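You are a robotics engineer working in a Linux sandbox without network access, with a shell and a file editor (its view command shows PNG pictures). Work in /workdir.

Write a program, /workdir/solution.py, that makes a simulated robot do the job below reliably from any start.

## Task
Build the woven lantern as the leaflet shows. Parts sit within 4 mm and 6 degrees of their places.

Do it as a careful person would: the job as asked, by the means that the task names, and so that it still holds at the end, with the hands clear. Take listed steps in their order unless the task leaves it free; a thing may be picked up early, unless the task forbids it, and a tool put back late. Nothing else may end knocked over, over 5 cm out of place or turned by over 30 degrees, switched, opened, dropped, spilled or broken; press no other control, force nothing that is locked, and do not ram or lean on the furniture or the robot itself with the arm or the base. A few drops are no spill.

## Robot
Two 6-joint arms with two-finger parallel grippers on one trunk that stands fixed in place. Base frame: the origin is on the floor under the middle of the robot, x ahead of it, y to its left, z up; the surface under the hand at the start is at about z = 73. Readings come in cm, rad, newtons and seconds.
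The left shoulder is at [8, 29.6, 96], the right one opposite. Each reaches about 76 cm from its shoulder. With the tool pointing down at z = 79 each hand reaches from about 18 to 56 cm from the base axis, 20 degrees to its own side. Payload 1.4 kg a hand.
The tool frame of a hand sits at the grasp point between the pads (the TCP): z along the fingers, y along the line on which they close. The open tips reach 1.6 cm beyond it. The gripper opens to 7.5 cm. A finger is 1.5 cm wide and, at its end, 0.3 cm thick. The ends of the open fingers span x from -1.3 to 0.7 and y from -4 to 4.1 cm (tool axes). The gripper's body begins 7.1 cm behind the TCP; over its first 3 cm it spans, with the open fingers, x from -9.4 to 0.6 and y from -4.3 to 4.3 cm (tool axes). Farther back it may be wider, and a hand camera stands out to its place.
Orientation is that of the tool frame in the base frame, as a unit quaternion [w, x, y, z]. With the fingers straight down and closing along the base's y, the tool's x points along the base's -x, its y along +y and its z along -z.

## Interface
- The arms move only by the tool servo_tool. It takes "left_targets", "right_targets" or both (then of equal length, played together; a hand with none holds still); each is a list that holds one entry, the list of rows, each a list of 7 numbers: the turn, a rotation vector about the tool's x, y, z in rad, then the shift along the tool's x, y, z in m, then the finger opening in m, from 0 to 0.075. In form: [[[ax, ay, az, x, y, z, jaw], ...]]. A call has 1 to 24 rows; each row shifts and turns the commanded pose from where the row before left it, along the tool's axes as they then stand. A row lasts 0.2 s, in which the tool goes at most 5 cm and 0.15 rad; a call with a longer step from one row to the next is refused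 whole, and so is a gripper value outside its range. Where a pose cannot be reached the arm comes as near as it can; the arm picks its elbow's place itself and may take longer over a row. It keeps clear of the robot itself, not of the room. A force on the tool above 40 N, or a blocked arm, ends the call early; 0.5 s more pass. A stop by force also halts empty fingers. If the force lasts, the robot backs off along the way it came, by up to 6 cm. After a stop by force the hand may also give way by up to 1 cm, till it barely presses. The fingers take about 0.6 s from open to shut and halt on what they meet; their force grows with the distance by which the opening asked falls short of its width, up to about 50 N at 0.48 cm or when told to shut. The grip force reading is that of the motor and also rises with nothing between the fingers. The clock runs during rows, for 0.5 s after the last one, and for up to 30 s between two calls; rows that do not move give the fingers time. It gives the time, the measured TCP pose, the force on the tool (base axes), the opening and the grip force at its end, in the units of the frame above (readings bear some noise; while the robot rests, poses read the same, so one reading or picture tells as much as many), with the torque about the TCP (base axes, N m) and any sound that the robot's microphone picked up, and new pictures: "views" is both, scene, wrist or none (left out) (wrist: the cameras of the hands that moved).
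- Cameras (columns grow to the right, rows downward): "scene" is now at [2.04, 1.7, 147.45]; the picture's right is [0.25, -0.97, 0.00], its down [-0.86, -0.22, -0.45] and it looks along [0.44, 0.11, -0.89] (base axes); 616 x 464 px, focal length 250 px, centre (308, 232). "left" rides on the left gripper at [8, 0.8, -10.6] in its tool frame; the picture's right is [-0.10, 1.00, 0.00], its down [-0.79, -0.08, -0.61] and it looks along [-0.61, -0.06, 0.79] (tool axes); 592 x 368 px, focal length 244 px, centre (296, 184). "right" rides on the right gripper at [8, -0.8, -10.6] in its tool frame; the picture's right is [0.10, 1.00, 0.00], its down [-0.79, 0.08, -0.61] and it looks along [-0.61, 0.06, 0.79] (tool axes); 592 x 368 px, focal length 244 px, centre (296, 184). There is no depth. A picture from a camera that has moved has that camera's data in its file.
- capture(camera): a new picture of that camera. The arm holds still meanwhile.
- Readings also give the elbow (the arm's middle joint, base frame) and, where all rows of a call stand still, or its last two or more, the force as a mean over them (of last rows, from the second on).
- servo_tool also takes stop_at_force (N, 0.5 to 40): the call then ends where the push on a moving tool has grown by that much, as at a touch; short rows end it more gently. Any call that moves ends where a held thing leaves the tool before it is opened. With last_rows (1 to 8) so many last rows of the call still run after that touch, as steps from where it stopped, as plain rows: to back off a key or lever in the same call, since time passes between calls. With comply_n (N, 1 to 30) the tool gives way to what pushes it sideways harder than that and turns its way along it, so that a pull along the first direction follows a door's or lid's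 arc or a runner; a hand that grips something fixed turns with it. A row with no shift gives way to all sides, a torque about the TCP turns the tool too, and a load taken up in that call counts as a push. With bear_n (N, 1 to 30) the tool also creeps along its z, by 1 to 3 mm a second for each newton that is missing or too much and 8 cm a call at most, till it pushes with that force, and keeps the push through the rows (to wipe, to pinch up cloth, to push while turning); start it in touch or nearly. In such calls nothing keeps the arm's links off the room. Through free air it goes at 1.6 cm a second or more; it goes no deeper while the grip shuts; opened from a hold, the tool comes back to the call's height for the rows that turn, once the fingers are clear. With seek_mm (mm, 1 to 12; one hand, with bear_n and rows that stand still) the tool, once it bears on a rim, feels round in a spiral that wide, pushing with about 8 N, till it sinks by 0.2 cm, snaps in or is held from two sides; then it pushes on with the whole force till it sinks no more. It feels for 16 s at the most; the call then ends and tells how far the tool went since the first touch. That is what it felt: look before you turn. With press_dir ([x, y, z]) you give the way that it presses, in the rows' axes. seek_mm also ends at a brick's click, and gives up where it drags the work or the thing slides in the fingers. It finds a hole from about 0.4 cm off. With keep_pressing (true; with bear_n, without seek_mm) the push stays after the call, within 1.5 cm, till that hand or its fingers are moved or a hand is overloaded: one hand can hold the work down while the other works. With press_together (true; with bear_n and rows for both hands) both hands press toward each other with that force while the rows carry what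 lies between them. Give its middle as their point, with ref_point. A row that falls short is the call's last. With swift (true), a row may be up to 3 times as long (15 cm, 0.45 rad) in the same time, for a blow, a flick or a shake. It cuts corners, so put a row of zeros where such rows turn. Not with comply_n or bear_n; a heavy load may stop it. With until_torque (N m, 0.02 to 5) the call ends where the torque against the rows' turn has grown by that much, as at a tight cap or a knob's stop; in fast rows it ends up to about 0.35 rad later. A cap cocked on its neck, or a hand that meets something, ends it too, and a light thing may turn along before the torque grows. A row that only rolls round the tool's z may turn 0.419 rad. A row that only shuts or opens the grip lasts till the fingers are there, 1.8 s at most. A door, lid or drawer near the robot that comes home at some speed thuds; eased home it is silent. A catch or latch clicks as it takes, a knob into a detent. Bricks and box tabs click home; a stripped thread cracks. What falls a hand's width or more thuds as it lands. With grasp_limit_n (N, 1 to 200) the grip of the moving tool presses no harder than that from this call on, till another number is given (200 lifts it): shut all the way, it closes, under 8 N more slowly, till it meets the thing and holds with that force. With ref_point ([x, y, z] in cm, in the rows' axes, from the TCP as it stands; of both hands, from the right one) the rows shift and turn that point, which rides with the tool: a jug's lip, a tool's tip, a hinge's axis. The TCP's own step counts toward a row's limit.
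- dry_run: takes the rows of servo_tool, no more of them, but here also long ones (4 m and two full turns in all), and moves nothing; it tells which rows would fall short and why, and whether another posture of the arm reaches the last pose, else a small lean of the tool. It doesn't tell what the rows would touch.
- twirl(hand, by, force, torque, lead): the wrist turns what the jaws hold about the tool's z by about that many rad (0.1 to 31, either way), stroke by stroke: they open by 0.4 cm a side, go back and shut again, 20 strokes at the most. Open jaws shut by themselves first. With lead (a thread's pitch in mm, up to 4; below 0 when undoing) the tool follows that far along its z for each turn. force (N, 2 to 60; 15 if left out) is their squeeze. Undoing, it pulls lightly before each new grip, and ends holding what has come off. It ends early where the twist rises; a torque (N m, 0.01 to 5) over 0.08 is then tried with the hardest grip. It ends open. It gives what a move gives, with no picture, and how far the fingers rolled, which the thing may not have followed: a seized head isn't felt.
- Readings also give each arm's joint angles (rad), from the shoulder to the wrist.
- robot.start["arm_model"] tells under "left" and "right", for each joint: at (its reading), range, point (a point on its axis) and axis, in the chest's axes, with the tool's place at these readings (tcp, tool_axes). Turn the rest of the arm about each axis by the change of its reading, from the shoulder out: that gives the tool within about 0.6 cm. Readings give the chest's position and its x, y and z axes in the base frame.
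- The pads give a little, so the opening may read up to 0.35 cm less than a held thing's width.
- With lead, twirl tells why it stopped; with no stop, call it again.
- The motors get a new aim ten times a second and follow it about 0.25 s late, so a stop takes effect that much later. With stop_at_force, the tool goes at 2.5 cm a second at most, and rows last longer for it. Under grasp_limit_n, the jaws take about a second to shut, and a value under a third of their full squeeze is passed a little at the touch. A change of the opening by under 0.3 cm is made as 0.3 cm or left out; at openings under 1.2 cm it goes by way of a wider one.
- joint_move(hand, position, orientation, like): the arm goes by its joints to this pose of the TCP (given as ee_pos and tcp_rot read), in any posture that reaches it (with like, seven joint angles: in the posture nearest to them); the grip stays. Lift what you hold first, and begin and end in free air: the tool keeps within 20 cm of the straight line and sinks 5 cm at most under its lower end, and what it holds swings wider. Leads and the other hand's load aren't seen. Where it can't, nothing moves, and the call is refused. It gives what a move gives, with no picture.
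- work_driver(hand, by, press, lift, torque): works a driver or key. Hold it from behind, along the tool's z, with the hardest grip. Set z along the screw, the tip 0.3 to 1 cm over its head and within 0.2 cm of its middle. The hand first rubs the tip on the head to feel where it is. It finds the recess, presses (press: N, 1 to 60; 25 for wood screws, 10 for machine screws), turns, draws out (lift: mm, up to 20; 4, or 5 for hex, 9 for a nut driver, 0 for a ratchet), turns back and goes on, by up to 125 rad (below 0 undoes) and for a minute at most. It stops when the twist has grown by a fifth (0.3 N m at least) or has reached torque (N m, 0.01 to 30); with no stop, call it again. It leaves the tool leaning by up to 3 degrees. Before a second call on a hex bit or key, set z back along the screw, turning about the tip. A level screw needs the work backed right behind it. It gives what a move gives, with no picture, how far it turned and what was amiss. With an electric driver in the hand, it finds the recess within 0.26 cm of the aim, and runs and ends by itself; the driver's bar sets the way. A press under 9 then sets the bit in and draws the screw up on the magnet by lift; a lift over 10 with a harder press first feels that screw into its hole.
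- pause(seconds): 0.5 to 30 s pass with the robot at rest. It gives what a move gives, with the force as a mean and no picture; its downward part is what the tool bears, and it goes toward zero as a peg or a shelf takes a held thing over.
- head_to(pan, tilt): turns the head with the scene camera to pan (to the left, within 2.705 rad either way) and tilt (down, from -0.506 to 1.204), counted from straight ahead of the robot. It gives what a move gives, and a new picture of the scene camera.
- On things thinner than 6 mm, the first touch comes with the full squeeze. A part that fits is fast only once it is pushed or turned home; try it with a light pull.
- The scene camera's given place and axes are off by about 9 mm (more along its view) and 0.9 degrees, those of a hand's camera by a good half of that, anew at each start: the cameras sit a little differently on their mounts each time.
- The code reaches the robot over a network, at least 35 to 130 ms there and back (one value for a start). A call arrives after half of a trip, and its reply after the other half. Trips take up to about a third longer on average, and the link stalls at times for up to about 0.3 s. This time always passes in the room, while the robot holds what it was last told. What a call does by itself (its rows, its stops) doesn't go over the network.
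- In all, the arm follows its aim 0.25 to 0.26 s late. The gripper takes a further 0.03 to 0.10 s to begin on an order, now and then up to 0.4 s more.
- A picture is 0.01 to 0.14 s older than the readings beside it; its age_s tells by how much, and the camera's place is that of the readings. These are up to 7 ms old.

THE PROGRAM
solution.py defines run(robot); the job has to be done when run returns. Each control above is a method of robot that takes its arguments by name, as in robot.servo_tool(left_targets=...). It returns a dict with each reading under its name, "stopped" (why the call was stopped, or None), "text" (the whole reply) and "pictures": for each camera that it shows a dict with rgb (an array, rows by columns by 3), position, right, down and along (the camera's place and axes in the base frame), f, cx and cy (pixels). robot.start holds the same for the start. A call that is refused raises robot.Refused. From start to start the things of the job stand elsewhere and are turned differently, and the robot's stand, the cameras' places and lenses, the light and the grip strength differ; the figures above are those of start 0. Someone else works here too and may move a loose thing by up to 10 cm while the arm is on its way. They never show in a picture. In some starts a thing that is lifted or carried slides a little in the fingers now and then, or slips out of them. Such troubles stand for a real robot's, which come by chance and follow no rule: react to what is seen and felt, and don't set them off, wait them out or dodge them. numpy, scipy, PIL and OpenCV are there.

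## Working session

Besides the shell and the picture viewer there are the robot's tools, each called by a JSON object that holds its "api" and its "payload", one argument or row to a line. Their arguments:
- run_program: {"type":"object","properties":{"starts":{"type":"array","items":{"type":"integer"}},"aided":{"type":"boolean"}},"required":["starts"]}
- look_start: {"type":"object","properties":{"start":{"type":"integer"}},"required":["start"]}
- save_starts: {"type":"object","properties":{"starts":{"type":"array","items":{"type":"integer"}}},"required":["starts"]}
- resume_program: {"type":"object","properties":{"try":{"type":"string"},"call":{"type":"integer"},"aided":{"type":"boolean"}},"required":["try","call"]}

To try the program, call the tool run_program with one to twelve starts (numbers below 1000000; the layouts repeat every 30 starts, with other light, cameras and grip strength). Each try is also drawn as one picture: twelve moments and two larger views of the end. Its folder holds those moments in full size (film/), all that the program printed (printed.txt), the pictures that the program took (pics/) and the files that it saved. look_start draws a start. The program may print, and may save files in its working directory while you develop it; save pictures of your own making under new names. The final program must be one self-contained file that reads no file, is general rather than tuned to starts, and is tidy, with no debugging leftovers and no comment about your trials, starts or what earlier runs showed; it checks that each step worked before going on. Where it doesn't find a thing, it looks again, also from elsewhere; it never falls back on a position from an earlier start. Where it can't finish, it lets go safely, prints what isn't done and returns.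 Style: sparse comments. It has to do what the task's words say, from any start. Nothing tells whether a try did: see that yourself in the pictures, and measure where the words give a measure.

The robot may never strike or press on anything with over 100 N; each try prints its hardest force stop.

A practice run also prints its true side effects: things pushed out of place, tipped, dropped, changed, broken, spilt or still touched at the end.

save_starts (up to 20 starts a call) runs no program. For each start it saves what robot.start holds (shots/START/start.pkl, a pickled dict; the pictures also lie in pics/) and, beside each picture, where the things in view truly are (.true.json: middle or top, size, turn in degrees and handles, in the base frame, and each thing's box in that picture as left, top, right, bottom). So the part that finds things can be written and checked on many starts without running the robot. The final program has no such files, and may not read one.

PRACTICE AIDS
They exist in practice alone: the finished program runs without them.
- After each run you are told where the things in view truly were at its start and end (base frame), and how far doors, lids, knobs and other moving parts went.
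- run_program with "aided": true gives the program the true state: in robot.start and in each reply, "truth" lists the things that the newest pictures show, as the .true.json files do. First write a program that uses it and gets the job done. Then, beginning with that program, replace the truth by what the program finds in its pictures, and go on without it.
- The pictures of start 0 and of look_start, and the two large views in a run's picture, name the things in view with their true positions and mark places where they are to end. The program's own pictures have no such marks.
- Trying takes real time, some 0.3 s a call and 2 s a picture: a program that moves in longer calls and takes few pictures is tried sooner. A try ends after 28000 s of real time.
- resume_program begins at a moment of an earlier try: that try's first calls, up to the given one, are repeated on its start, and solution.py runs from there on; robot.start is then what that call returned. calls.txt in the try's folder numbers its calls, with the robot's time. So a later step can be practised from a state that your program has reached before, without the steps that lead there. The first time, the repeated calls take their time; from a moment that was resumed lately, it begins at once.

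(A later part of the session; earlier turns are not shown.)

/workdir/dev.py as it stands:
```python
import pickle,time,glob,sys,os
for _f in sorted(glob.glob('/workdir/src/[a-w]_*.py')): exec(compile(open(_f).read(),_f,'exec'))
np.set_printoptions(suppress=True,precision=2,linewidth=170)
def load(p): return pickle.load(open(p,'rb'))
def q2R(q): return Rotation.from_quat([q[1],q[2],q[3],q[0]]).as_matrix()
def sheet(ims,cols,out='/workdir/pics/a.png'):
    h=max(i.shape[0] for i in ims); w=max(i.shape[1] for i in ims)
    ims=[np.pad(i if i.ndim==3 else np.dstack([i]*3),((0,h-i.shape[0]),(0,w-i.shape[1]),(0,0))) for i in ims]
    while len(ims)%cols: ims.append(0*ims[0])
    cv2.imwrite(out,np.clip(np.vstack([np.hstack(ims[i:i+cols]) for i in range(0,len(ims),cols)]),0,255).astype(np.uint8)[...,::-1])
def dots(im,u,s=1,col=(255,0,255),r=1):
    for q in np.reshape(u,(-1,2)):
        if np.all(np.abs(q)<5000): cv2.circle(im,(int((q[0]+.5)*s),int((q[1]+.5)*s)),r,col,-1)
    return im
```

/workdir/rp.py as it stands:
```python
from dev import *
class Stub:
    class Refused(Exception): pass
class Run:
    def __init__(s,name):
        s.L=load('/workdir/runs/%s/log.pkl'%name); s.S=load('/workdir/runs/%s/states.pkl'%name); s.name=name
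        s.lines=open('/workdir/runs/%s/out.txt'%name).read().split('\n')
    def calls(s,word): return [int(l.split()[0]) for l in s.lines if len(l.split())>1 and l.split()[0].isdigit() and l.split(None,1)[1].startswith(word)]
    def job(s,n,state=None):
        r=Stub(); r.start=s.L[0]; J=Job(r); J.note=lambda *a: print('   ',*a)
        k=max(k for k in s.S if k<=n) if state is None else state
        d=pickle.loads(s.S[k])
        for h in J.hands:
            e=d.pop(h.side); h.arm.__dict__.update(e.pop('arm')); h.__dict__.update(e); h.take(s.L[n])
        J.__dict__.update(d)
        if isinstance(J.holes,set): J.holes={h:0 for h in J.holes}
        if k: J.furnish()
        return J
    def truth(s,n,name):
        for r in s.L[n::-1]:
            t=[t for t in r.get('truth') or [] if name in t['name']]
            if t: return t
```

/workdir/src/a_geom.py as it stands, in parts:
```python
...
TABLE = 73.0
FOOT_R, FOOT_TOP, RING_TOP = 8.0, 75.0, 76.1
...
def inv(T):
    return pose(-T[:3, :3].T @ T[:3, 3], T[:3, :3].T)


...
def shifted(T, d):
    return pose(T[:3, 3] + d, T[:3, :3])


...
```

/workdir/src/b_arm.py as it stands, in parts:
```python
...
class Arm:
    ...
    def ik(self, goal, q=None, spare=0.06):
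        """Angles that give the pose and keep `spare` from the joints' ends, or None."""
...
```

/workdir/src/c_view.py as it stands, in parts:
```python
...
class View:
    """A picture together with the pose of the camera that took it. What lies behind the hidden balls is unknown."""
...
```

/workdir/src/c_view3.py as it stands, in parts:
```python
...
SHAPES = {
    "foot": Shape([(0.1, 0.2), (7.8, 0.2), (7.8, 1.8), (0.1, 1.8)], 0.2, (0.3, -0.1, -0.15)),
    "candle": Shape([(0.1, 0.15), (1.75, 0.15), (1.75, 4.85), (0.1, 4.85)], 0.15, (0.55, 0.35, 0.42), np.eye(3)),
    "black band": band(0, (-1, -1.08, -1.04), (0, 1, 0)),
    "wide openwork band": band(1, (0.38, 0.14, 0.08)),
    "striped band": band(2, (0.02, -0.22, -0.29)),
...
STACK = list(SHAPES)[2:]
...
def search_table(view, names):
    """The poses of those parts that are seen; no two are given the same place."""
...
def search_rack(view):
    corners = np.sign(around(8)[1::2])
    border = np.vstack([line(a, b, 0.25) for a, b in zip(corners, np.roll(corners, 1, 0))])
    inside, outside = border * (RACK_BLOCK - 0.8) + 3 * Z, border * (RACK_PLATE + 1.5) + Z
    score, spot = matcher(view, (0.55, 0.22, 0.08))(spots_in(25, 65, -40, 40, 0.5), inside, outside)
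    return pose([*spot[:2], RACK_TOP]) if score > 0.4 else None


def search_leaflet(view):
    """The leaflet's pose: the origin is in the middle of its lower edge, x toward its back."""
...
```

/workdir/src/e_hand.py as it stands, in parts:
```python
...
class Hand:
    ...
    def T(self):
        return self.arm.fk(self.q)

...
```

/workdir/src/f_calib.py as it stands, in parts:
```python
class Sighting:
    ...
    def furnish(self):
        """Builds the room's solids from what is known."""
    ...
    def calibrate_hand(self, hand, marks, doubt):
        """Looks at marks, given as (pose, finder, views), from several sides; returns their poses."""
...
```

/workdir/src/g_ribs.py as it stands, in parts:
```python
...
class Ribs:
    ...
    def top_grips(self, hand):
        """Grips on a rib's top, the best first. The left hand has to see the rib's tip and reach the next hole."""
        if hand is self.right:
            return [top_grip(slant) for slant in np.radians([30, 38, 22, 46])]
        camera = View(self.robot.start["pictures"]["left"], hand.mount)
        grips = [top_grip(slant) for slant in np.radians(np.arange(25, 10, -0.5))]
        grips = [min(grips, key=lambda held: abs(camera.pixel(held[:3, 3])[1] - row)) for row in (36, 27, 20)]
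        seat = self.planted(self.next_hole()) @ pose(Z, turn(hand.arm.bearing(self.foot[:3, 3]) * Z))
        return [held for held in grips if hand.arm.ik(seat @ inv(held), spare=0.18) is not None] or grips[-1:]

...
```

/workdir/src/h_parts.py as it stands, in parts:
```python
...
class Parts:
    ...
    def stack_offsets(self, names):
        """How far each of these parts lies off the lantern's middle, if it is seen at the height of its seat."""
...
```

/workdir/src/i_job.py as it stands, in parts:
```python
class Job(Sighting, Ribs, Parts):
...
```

```bash
cd /workdir; ls runs/058_start330/pics | grep png | tr '\n' ' '; cat fin.py; grep -n "def anchor" -A22 src/c_view*.py | cut -d- -f3- ; grep -n "def find_stacked_part" -A26 src/c_view*.py | cut -d- -f3-; python3 fin.py $(cd runs; ls -d 047_* 048_*) 2>&1 | tail -40
```

```text
000_left.png 000_right.png 000_scene.png 005_scene.png 006_left.png 008_left.png 009_left.png 011_left.png 012_left.png 014_left.png 017_left.png 018_left.png 023_left.png 027_left.png 042_left.png 045_left.png 052_left.png 076_left.png 077_left.png 084_left.png 108_left.png 110_left.png 117_left.png 138_left.png 139_left.png 146_left.png 169_left.png 170_left.png 177_left.png 195_left.png 197_left.png 204_left.png 225_left.png 226_left.png 235_left.png 256_left.png 258_left.png 263_left.png 281_left.png 284_left.png 285_left.png 289_left.png 292_left.png 300_left.png 302_left.png 303_left.png 305_left.png 311_left.png 313_left.png 320_left.png 322_left.png 324_left.png 325_left.png 330_left.png 333_left.png 340_left.png 342_left.png 351_left.png 352_left.png 353_left.png 354_left.png 359_left.png 361_left.png 369_left.png 372_left.png 379_left.png 380_left.png 381_left.png 383_left.png 389_left.png 390_left.png 396_left.png 397_left.png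 405_left.png 406_left.png 415_left.png 418_left.png 419_left.png 474_left.png 475_left.png 477_left.png 482_left.png 483_left.png 492_left.png 494_left.png # final errors of aided runs
from rp import *
for name in sys.argv[1:]:
    R=Run(name); ribs={}; parts={}
    for i,r in enumerate(R.L):
        T=r.get('truth') or []
        for t in T:
            if 'foot' in t['name']: foot=np.array(t['centre']); yaw=np.radians(t['yaw'])
        for t in T:
            d=np.array(t['centre'])-foot
            if 'rib' in t['name'] and 4<np.hypot(*d[:2])<5.5 and abs(d[2]-8)<0.3:
                a=heading(d)-yaw; k=int(np.round(a/(np.pi/4)))%8; o=level(yaw+k*np.pi/4)
                ribs[k]=(i,d@o-4.84,d@np.cross(Z,o))
            elif np.hypot(*d[:2])<2 and 'foot' not in t['name']: parts[t['name'][:9]]=(np.hypot(*d[:2]),d[2],t['tilt'])
    print(name,'ribs',' '.join('%.2f/%+.2f=%.2f(%d)'%(r,s,np.hypot(r,s),i) for k,(i,r,s) in sorted(ribs.items())))
    print('    ',' '.join('%s %.2f z%.2f t%.0f;'%(k,*v) for k,v in parts.items()))
src/c_view4.py:7:def anchor(views, foot, screens):
    """The foot's place by its rim, and the fit's quality; each view is then turned to show it just there."""
    rims = {}
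    for view in views:
        image, least, P, along, out = next(foot_rim(view, apply(inv(foot), view.eye)))
        seen = in_the_open(apply(foot, P + 0.3 * out), view.eye, screens, 0)
        rims[view] = [(image, least, P[seen], along[seen], out[seen])]
    outline = lambda view, *_: rims[view]
    foot, qualities = fit_outline(views, foot, outline, (8, 6, 4), [1e-4] * 3 + [1, 1, 1e-3])[0], []
    for view in views:
        T, _, quality = fit_outline([view], foot, outline, (5, 3, 2), [0.01] * 6, apply(inv(foot), view.eye))
        view.T = foot @ inv(T) @ view.T
        qualities.append(quality)
    return foot, min(qualities)


def find_stacked_part(views, shape, seat, others):
    """How far a part lies off its seat in the lantern, and the fit's quality."""
    sides = {}
    for view in views:
        P, along, off = shape.edges(view.eye - seat[:3, 3], 128, 0.4)
        outer, inner = (in_the_open(seat[:3, 3] + P + 0.4 * off, view.eye, others, past) for past in (22, 0))
        outer &= in_the_open(seat[:3, 3] + P + 0.1 * off, view.eye, others, -1)
src/c_view4.py:23:def find_stacked_part(views, shape, seat, others):
    """How far a part lies off its seat in the lantern, and the fit's quality."""
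    sides = {}
    for view in views:
        P, along, off = shape.edges(view.eye - seat[:3, 3], 128, 0.4)
        outer, inner = (in_the_open(seat[:3, 3] + P + 0.4 * off, view.eye, others, past) for past in (22, 0))
        outer &= in_the_open(seat[:3, 3] + P + 0.1 * off, view.eye, others, -1)
        inner &= (np.sum(P * off * [1, 1, 0], 1) < 0) & (P[:, 2] > 2) & (shape.tint[1] > 0)
        sides[view] = [(image, least, P[seen], along[seen], off[seen])
                       for image, least, seen in ((view.rgb @ shape.mix, 10, outer), (-view.rgb[..., 2], 20, inner))]
    T, _, quality = fit_outline(views, seat, lambda view, *_: sides[view], (8, 6, 4, 3), [1e-4] * 3 + [0.5, 0.5, 0.01])
    return offset(seat, T)[3:], quality


def ribs_show(views, shape, seat):
    """Whether the ribs are seen where the near wall of this part should hide them."""
    z, stripes = np.linspace(0.9, 2.3, 8)[:, None, None], []
    for view in views:
        wall = np.interp(z, *shape.profile.T[::-1]) * level(heading(view.eye - seat[:3, 3]) + np.arange(-1, 1, 0.02))
        stripes.append(np.nan_to_num(view.look(caneness(view), seat[:3, 3] + wall + z * Z)).mean(0))
    return np.percentile(stripes, 90) > 0.58


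def covered_holes(view, foot):
    """The holes of the foot that do not show as dark dots."""
    P = apply(foot, HOLE_CIRCLE * around(8))[:, None, None] + spots_in(-0.5, 0.5, -0.5, 0.5, 0.1)[:, None] * [1, 1, 0]
    core, edge = view.look(view.red, P + 0.25 * around(8)), view.look(view.red, P + 0.8 * around(12))
047_start242 ribs -0.35/+0.11=0.37(493) -0.38/+0.16=0.41(493) -0.31/-0.08=0.32(493) -0.18/-0.08=0.20(493) -0.23/+0.04=0.23(493) -0.26/-0.03=0.26(493) -0.31/-0.08=0.32(493) -0.29/+0.11=0.31(493)
     battery c 0.10 z4.00 t0; black lan 0.10 z16.50 t0; wide open 0.20 z5.00 t0; striped l 0.00 z7.90 t0; narrow op 0.10 z10.80 t0; red lante 0.10 z13.70 t0;
047_start243 ribs -0.24/+0.09=0.26(570) -0.24/-0.04=0.24(570) -0.31/+0.02=0.31(570) -0.24/-0.04=0.24(570) -0.31/+0.02=0.31(570) -0.34/-0.04=0.34(570) -0.25/+0.23=0.34(570) -0.24/+0.06=0.25(570)
     battery c 0.10 z4.00 t0; black lan 0.10 z16.50 t0; wide open 0.00 z5.00 t0; striped l 0.00 z7.90 t0; narrow op 0.10 z10.80 t0; red lante 0.10 z13.70 t0;
047_start245 ribs -0.29/-0.05=0.30(483) -0.32/-0.07=0.33(483) -0.22/+0.01=0.22(483) -0.21/+0.02=0.21(483) -0.20/+0.15=0.25(483) -0.31/+0.03=0.31(483) -0.29/-0.05=0.30(483) -0.31/+0.03=0.31(483)
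     battery c 0.10 z4.00 t0; black lan 0.00 z16.50 t0; wide open 0.22 z5.00 t0; striped l 0.10 z7.90 t0; narrow op 0.14 z10.80 t0; red lante 0.10 z13.70 t0;
047_start246 ribs -0.23/+0.18=0.30(493) -0.22/-0.01=0.22(493) -0.31/-0.03=0.31(493) -0.23/+0.13=0.27(493) -0.22/+0.08=0.24(493) -0.36/-0.03=0.36(493) -0.32/+0.07=0.33(493) -0.29/+0.05=0.30(493)
     battery c 0.10 z4.00 t0; black lan 0.00 z16.50 t0; wide open 0.10 z5.00 t0; striped l 0.10 z7.90 t0; narrow op 0.14 z10.80 t0; red lante 0.00 z13.70 t0;
047_start253 ribs -0.22/+0.08=0.24(617) -0.29/+0.05=0.30(617) -0.33/+0.17=0.38(617) -0.34/-0.17=0.38(617) -0.30/-0.13=0.33(617) -0.28/-0.09=0.29(617) -0.31/-0.03=0.31(617) -0.17/+0.21=0.27(617)
     battery c 0.00 z4.00 t0; black lan 0.10 z16.50 t0; wide open 0.10 z5.00 t0; striped l 0.20 z7.90 t0; narrow op 0.14 z10.80 t0; red lante 0.14 z13.70 t0;
047_start269 ribs -0.22/-0.09=0.24(506) -0.30/-0.21=0.37(506) -0.28/-0.17=0.33(506) -0.32/-0.01=0.32(506) -0.29/-0.03=0.30(506) -0.32/-0.01=0.32(506) -0.23/+0.05=0.24(506) -0.24/+0.20=0.31(506)
     battery c 0.00 z4.00 t0; black lan 0.10 z16.50 t0; wide open 0.20 z5.00 t0; striped l 0.20 z7.90 t0; narrow op 0.20 z10.80 t0; red lante 0.10 z13.70 t0;
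048_start248 ribs -0.22/+0.03=0.22(437) -0.28/+0.14=0.31(437) -0.19/-0.07=0.20(437) -0.28/-0.08=0.29(437) -0.22/+0.03=0.22(437) -0.32/+0.06=0.33(437) -0.35/+0.09=0.36(437) -0.28/-0.08=0.29(437)
     battery c 0.10 z4.00 t0; black lan 0.10 z16.50 t0; wide open 0.20 z5.00 t0; striped l 0.10 z7.90 t0; narrow op 0.10 z10.80 t0; red lante 0.10 z13.70 t0;
048_start249 ribs -0.29/+0.05=0.30(658) -0.23/+0.12=0.26(658) -0.32/-0.09=0.33(658) -0.27/-0.07=0.28(658) -0.37/-0.00=0.37(652) -0.35/+0.04=0.35(658) -0.29/+0.05=0.30(658) -0.33/+0.14=0.36(658)
     battery c 0.10 z4.00 t0; black lan 0.10 z16.50 t0; wide open 0.10 z5.00 t0; striped l 0.14 z7.90 t0; narrow op 0.10 z10.80 t0; red lante 0.00 z13.70 t0;
048_start250 ribs -0.34/+0.02=0.34(553) -0.31/+0.06=0.32(553) -0.24/+0.02=0.24(553) -0.24/-0.01=0.24(553) -0.24/-0.08=0.25(553) -0.32/-0.08=0.32(553) -0.34/+0.02=0.34(553) -0.32/-0.22=0.39(553)
     battery c 0.00 z4.00 t0; black lan 0.10 z16.50 t0; wide open 0.10 z5.00 t0; striped l 0.20 z7.90 t0; narrow op 0.10 z10.80 t0; red lante 0.10 z13.70 t0;
048_start251 ribs -0.28/+0.06=0.29(478) -0.31/+0.12=0.34(478) -0.28/+0.06=0.29(478) -0.27/-0.02=0.28(478) -0.28/+0.06=0.29(478) -0.32/-0.10=0.34(478) -0.28/+0.06=0.29(478) -0.36/+0.03=0.36(478)
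     battery c 0.10 z4.00 t0; black lan 0.14 z16.50 t0; wide open 0.30 z5.00 t0; striped l 0.14 z7.90 t0; narrow op 0.10 z10.80 t0; red lante 0.14 z13.70 t0;
048_start255 ribs -0.28/-0.07=0.29(614) -0.31/-0.13=0.34(614) -0.32/+0.15=0.35(614) -0.37/+0.18=0.41(614) -0.26/+0.07=0.27(614) -0.27/+0.17=0.32(614) -0.20/-0.01=0.20(614) -0.30/-0.03=0.30(614)
     battery c 0.14 z4.00 t0; black lan 0.10 z16.50 t0; wide open 0.14 z5.00 t0; striped l 0.14 z7.90 t0; narrow op 0.20 z10.80 t0; red lante 0.10 z13.70 t0;
048_start256 ribs -0.25/+0.02=0.25(593) -0.29/+0.05=0.30(593) -0.35/+0.04=0.35(593) -0.26/+0.19=0.33(593) -0.27/-0.07=0.28(593) -0.24/-0.03=0.24(593) -0.27/-0.07=0.28(593) -0.32/-0.09=0.33(593)
     battery c 0.10 z4.00 t0; black lan 0.00 z16.50 t0; wide open 0.32 z5.00 t0; striped l 0.22 z7.90 t0; narrow op 0.14 z10.80 t0; red lante 0.14 z13.70 t0;
048_start257 ribs -0.24/+0.04=0.24(563) -0.16/-0.18=0.24(563) -0.23/-0.16=0.28(563) -0.37/-0.12=0.39(563) -0.33/-0.16=0.36(563) -0.31/+0.10=0.33(563) -0.24/+0.14=0.28(563) -0.24/+0.03=0.24(563)
     battery c 0.00 z4.00 t0; black lan 0.10 z16.50 t0; wide open 0.20 z5.00 t0; striped l 0.10 z7.90 t0; narrow op 0.00 z10.80 t0; red lante 0.00 z13.70 t0;
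048_start258 ribs -0.34/+0.04=0.34(644) -0.31/-0.02=0.31(644) -0.33/+0.14=0.36(644) -0.39/-0.08=0.39(644) -0.33/+0.14=0.36(644) -0.23/+0.19=0.30(644) -0.23/+0.24=0.33(644) -0.24/+0.05=0.24(644)
     battery c 0.10 z4.00 t0; black lan 0.20 z16.50 t0; wide open 0.10 z5.00 t0; striped l 0.14 z7.90 t0; narrow op 0.22 z10.80 t0; red lante 0.10 z13.70 t0;
048_start259 ribs -0.27/+0.02=0.28(494) -0.25/+0.04=0.25(494) -0.31/-0.12=0.34(494) -0.35/+0.06=0.35(494) -0.27/+0.02=0.28(494) -0.28/-0.06=0.29(494) -0.27/+0.02=0.28(494) -0.32/+0.16=0.36(494)
     battery c 0.10 z4.00 t0; black lan 0.20 z16.50 t0; wide open 0.10 z5.00 t0; striped l 0.00 z7.90 t0; narrow op 0.10 z10.80 t0; red lante 0.10 z13.70 t0;
048_start260 ribs -0.29/-0.22=0.36(529) -0.36/-0.05=0.37(529) -0.31/+0.00=0.31(529) -0.31/+0.08=0.32(529) -0.27/+0.10=0.29(529) -0.18/+0.02=0.18(529) -0.22/-0.03=0.22(529) -0.27/-0.02=0.27(529)
     battery c 0.10 z4.00 t0; black lan 0.20 z16.50 t0; wide open 0.10 z5.00 t0; striped l 0.20 z7.90 t0; narrow op 0.20 z10.80 t0; red lante 0.14 z13.70 t0;
048_start264 ribs -0.26/-0.19=0.32(469) -0.37/-0.03=0.37(469) -0.32/-0.00=0.32(469) -0.28/+0.14=0.31(469) -0.28/+0.22=0.36(469) -0.32/+0.06=0.33(469) -0.19/-0.07=0.20(469) -0.28/-0.08=0.29(469)
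     battery c 0.10 z4.00 t0; black lan 0.00 z16.50 t0; wide open 0.10 z5.00 t0; striped l 0.32 z7.90 t0; narrow op 0.10 z10.80 t0; red lante 0.10 z13.70 t0;
048_start266 ribs -0.27/+0.02=0.27(592) -0.29/+0.22=0.36(592) -0.27/+0.02=0.27(592) -0.25/+0.13=0.28(592) -0.31/-0.08=0.32(592) -0.27/-0.10=0.29(592) -0.36/+0.05=0.37(592) -0.36/-0.13=0.39(592)
     battery c 0.00 z4.00 t0; black lan 0.10 z16.50 t0; wide open 0.14 z5.00 t0; striped l 0.10 z7.90 t0; narrow op 0.10 z10.80 t0; red lante 0.10 z13.70 t0;
```

```bash
cd /workdir; cat > re330.py <<'EOF'
from rp import *
import json
D='/workdir/runs/058_start330/pics/'
def pic(n):
    j=json.load(open(D+n+'.json')); j['rgb']=cv2.imread(D+n+'.png')[...,::-1].copy(); return j
start=load('shots/330/start.pkl')
for c in ('left','right','scene'): start['pictures'][c]['rgb']=pic('000_'+c)['rgb']
r=Stub(); r.start=start; J=Job(r); J.note=lambda *a: print('   ',*a)
h=J.left
def put(n):
    p=pic(n); q=h.as_read.ik(View(p).T@inv(h.nominal_mount),spare=-0.05)
    h.read=q; h.reply={'pictures':{'left':p}}; h.gap=7.5
view=View(pic('005_scene'))
found, rack, leaflet = search_table(view, SHAPES), search_rack(view), search_leaflet(view)
J.foot, J.rack, J.leaflet = shifted(found.pop("foot"), (FOOT_TOP - TABLE) * Z), rack, leaflet
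seq=iter(['%03d_left'%n for n in (6,8,9,11,12,14)])
def look_at(hand,*a): put(next(seq)); return True
J.look_at=look_at
J.foot,J.rack=J.calibrate_hand(h,[(J.foot, find_foot, ((0, 0, 17), (0.7, 0.35, 14), (0, 0.6, 16), (-0.7, 0.35, 14))),(J.rack, find_rack, ((0, 0.3, 20), (0.5, 0.6, 19)))], [0.02, 1, 1])
J.at={}; J.slots=set(); J.holes={i:0 for i in range(8)}; J.ready=lambda h:None
ims=[]
for k,pair in ((1,(300,302)),(2,(320,322)),(3,(340,342)),(3,(351,352)),(4,(369,372)),(4,(379,380)),(5,(396,397)),(5,(405,406)),(6,(492,494))):
    J.placed=['candle']+STACK[:k]; J.furnish(); seq=iter(['%03d_left'%n for n in pair]); print(k,pair)
    try: J.stack_offsets(STACK[:k])
    except Exception as e: print(repr(e))
    if k>3: ims+=[pic('%03d_left'%n)['rgb'] for n in pair]
sheet(ims,4)
EOF
python3 re330.py
```

```text
    sight left 0 [ 0.    0.02  0.38  0.6  -0.94  0.22] 0.9955357142857143
    sight left 0 [ 0.09 -0.01  0.01 -0.24 -0.24  0.14] 0.90625
    sight left 0 [-0.   -0.    0.    0.16 -0.01 -0.01] 0.96875
    sight left 0 [ 0.01 -0.01  0.    0.15 -0.1   0.01] 0.9866071428571429
    sight left 1 [-0.01 -0.01 -0.03  1.17 -1.86  0.44] 0.875
    sight left 1 [-0.01 -0.   -0.   -0.18 -0.07  0.16] 0.7666666666666667
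    zero [-0.1  -0.31 -0.12 -1.06  0.39 -1.67] [-0.06 -0.26  0.07] 0.64855746823218
1 (300, 302)
    anchor [ 0.19 -0.02] 0.62
       stack black band [-0.04 -0.08] 0.91
2 (320, 322)
    anchor [ 0.   -0.04] 0.57
       stack wide openwork band [0.11 0.  ] 0.93
       stack black band [ 0.99 -0.14] 0.5
3 (340, 342)
    anchor [-0.02 -0.03] 0.57
       stack striped band [ 0.29 -0.22] 0.86
       stack wide openwork band [ 0.14 -0.02] 0.89
       stack black band [1.48 0.3 ] 0.35
3 (351, 352)
    anchor [-0.01  0.02] 0.67
       stack striped band [ 0.17 -0.1 ] 0.92
       stack wide openwork band [ 0.12 -0.03] 0.94
       stack black band [1.24 0.35] 0.35
4 (369, 372)
    anchor [0.02 0.05] 0.66
       stack narrow openwork band [ 0.28 -0.32] 0.81
       stack striped band [ 0.18 -0.11] 0.97
       stack wide openwork band [ 0.1  -0.03] 0.9
       stack black band [1.37 0.44] 0.4
4 (379, 380)
    anchor [ 0.03 -0.04] 0.66
       stack narrow openwork band [ 0.2 -0.1] 0.9
       stack striped band [ 0.19 -0.13] 0.95
       stack wide openwork band [ 0.13 -0.01] 0.92
       stack black band [1.04 0.28] 0.3
5 (396, 397)
    anchor [-0.02 -0.02] 0.62
       stack red band [ 0.37 -0.24] 0.94
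       stack narrow openwork band [ 0.24 -0.13] 0.85
       stack striped band [ 0.19 -0.11] 0.95
       stack wide openwork band [ 0.13 -0.02] 0.88
       stack black band [ 1.69 -0.14] 0.35
5 (405, 406)
    anchor [0.03 0.02] 0.66
       stack red band [ 0.22 -0.14] 0.95
       stack narrow openwork band [ 0.19 -0.15] 0.83
       stack striped band [ 0.18 -0.12] 0.96
       stack wide openwork band [ 0.11 -0.01] 0.88
       stack black band [0.96 0.24] 0.35
6 (492, 494)
    anchor [-0.04 -0.03] 0.67
       stack crown [ 0.13 -0.13] 0.88
       stack red band [ 0.18 -0.02] 0.97
       stack narrow openwork band [ 0.28 -0.12] 0.74
       stack striped band [ 0.26 -0.11] 0.93
       stack wide openwork band [ 0.12 -0.01] 0.87
       stack black band [1.09 0.2 ] 0.35
```

View /workdir/pics/a.png

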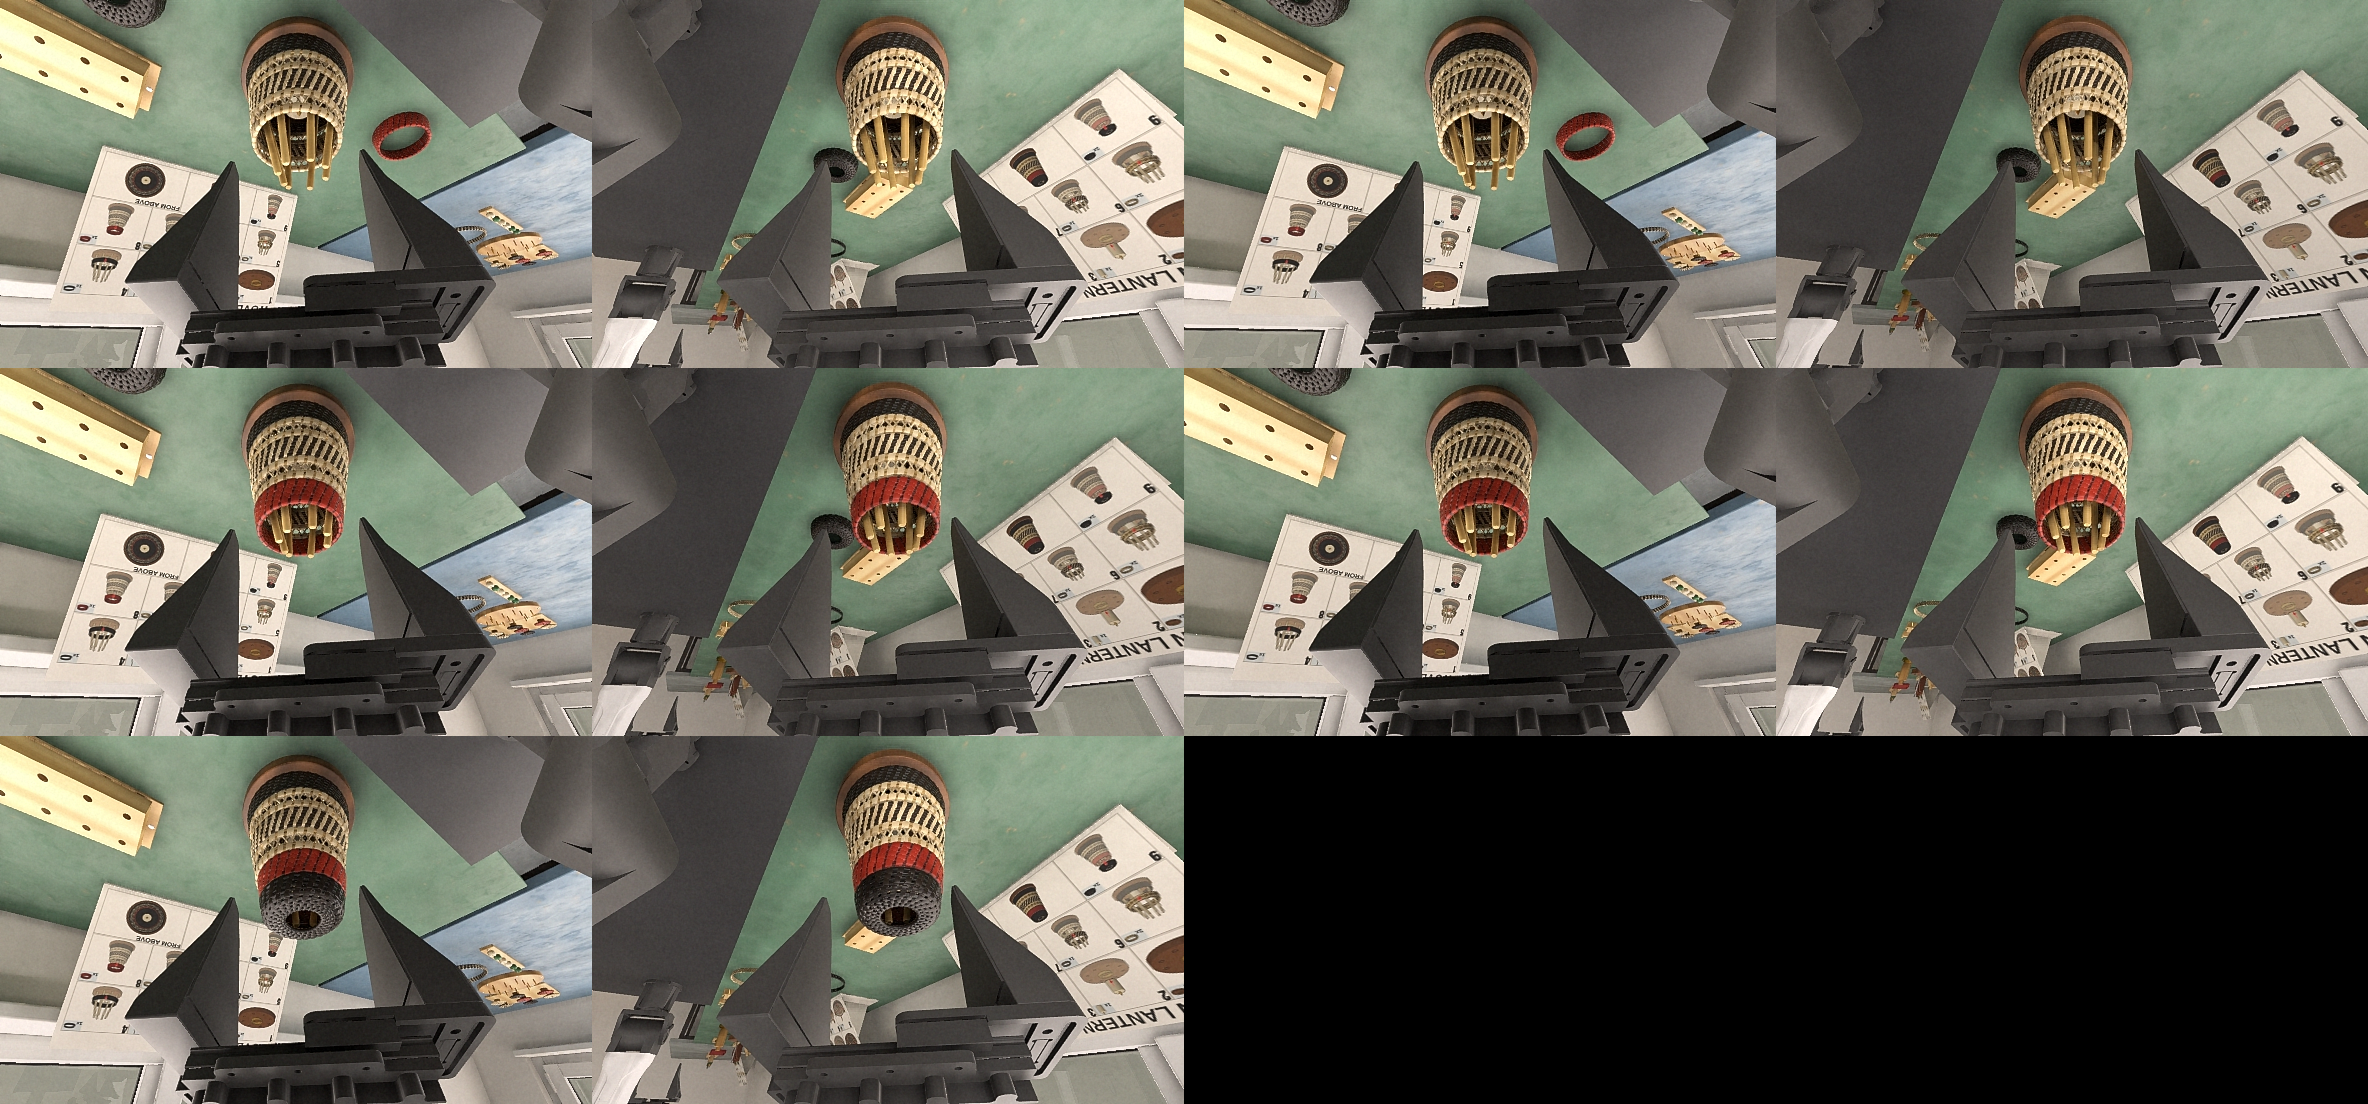

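```bash
cd /workdir
cmp solution.py old/solution_058.py
```

```text
(no output)
```

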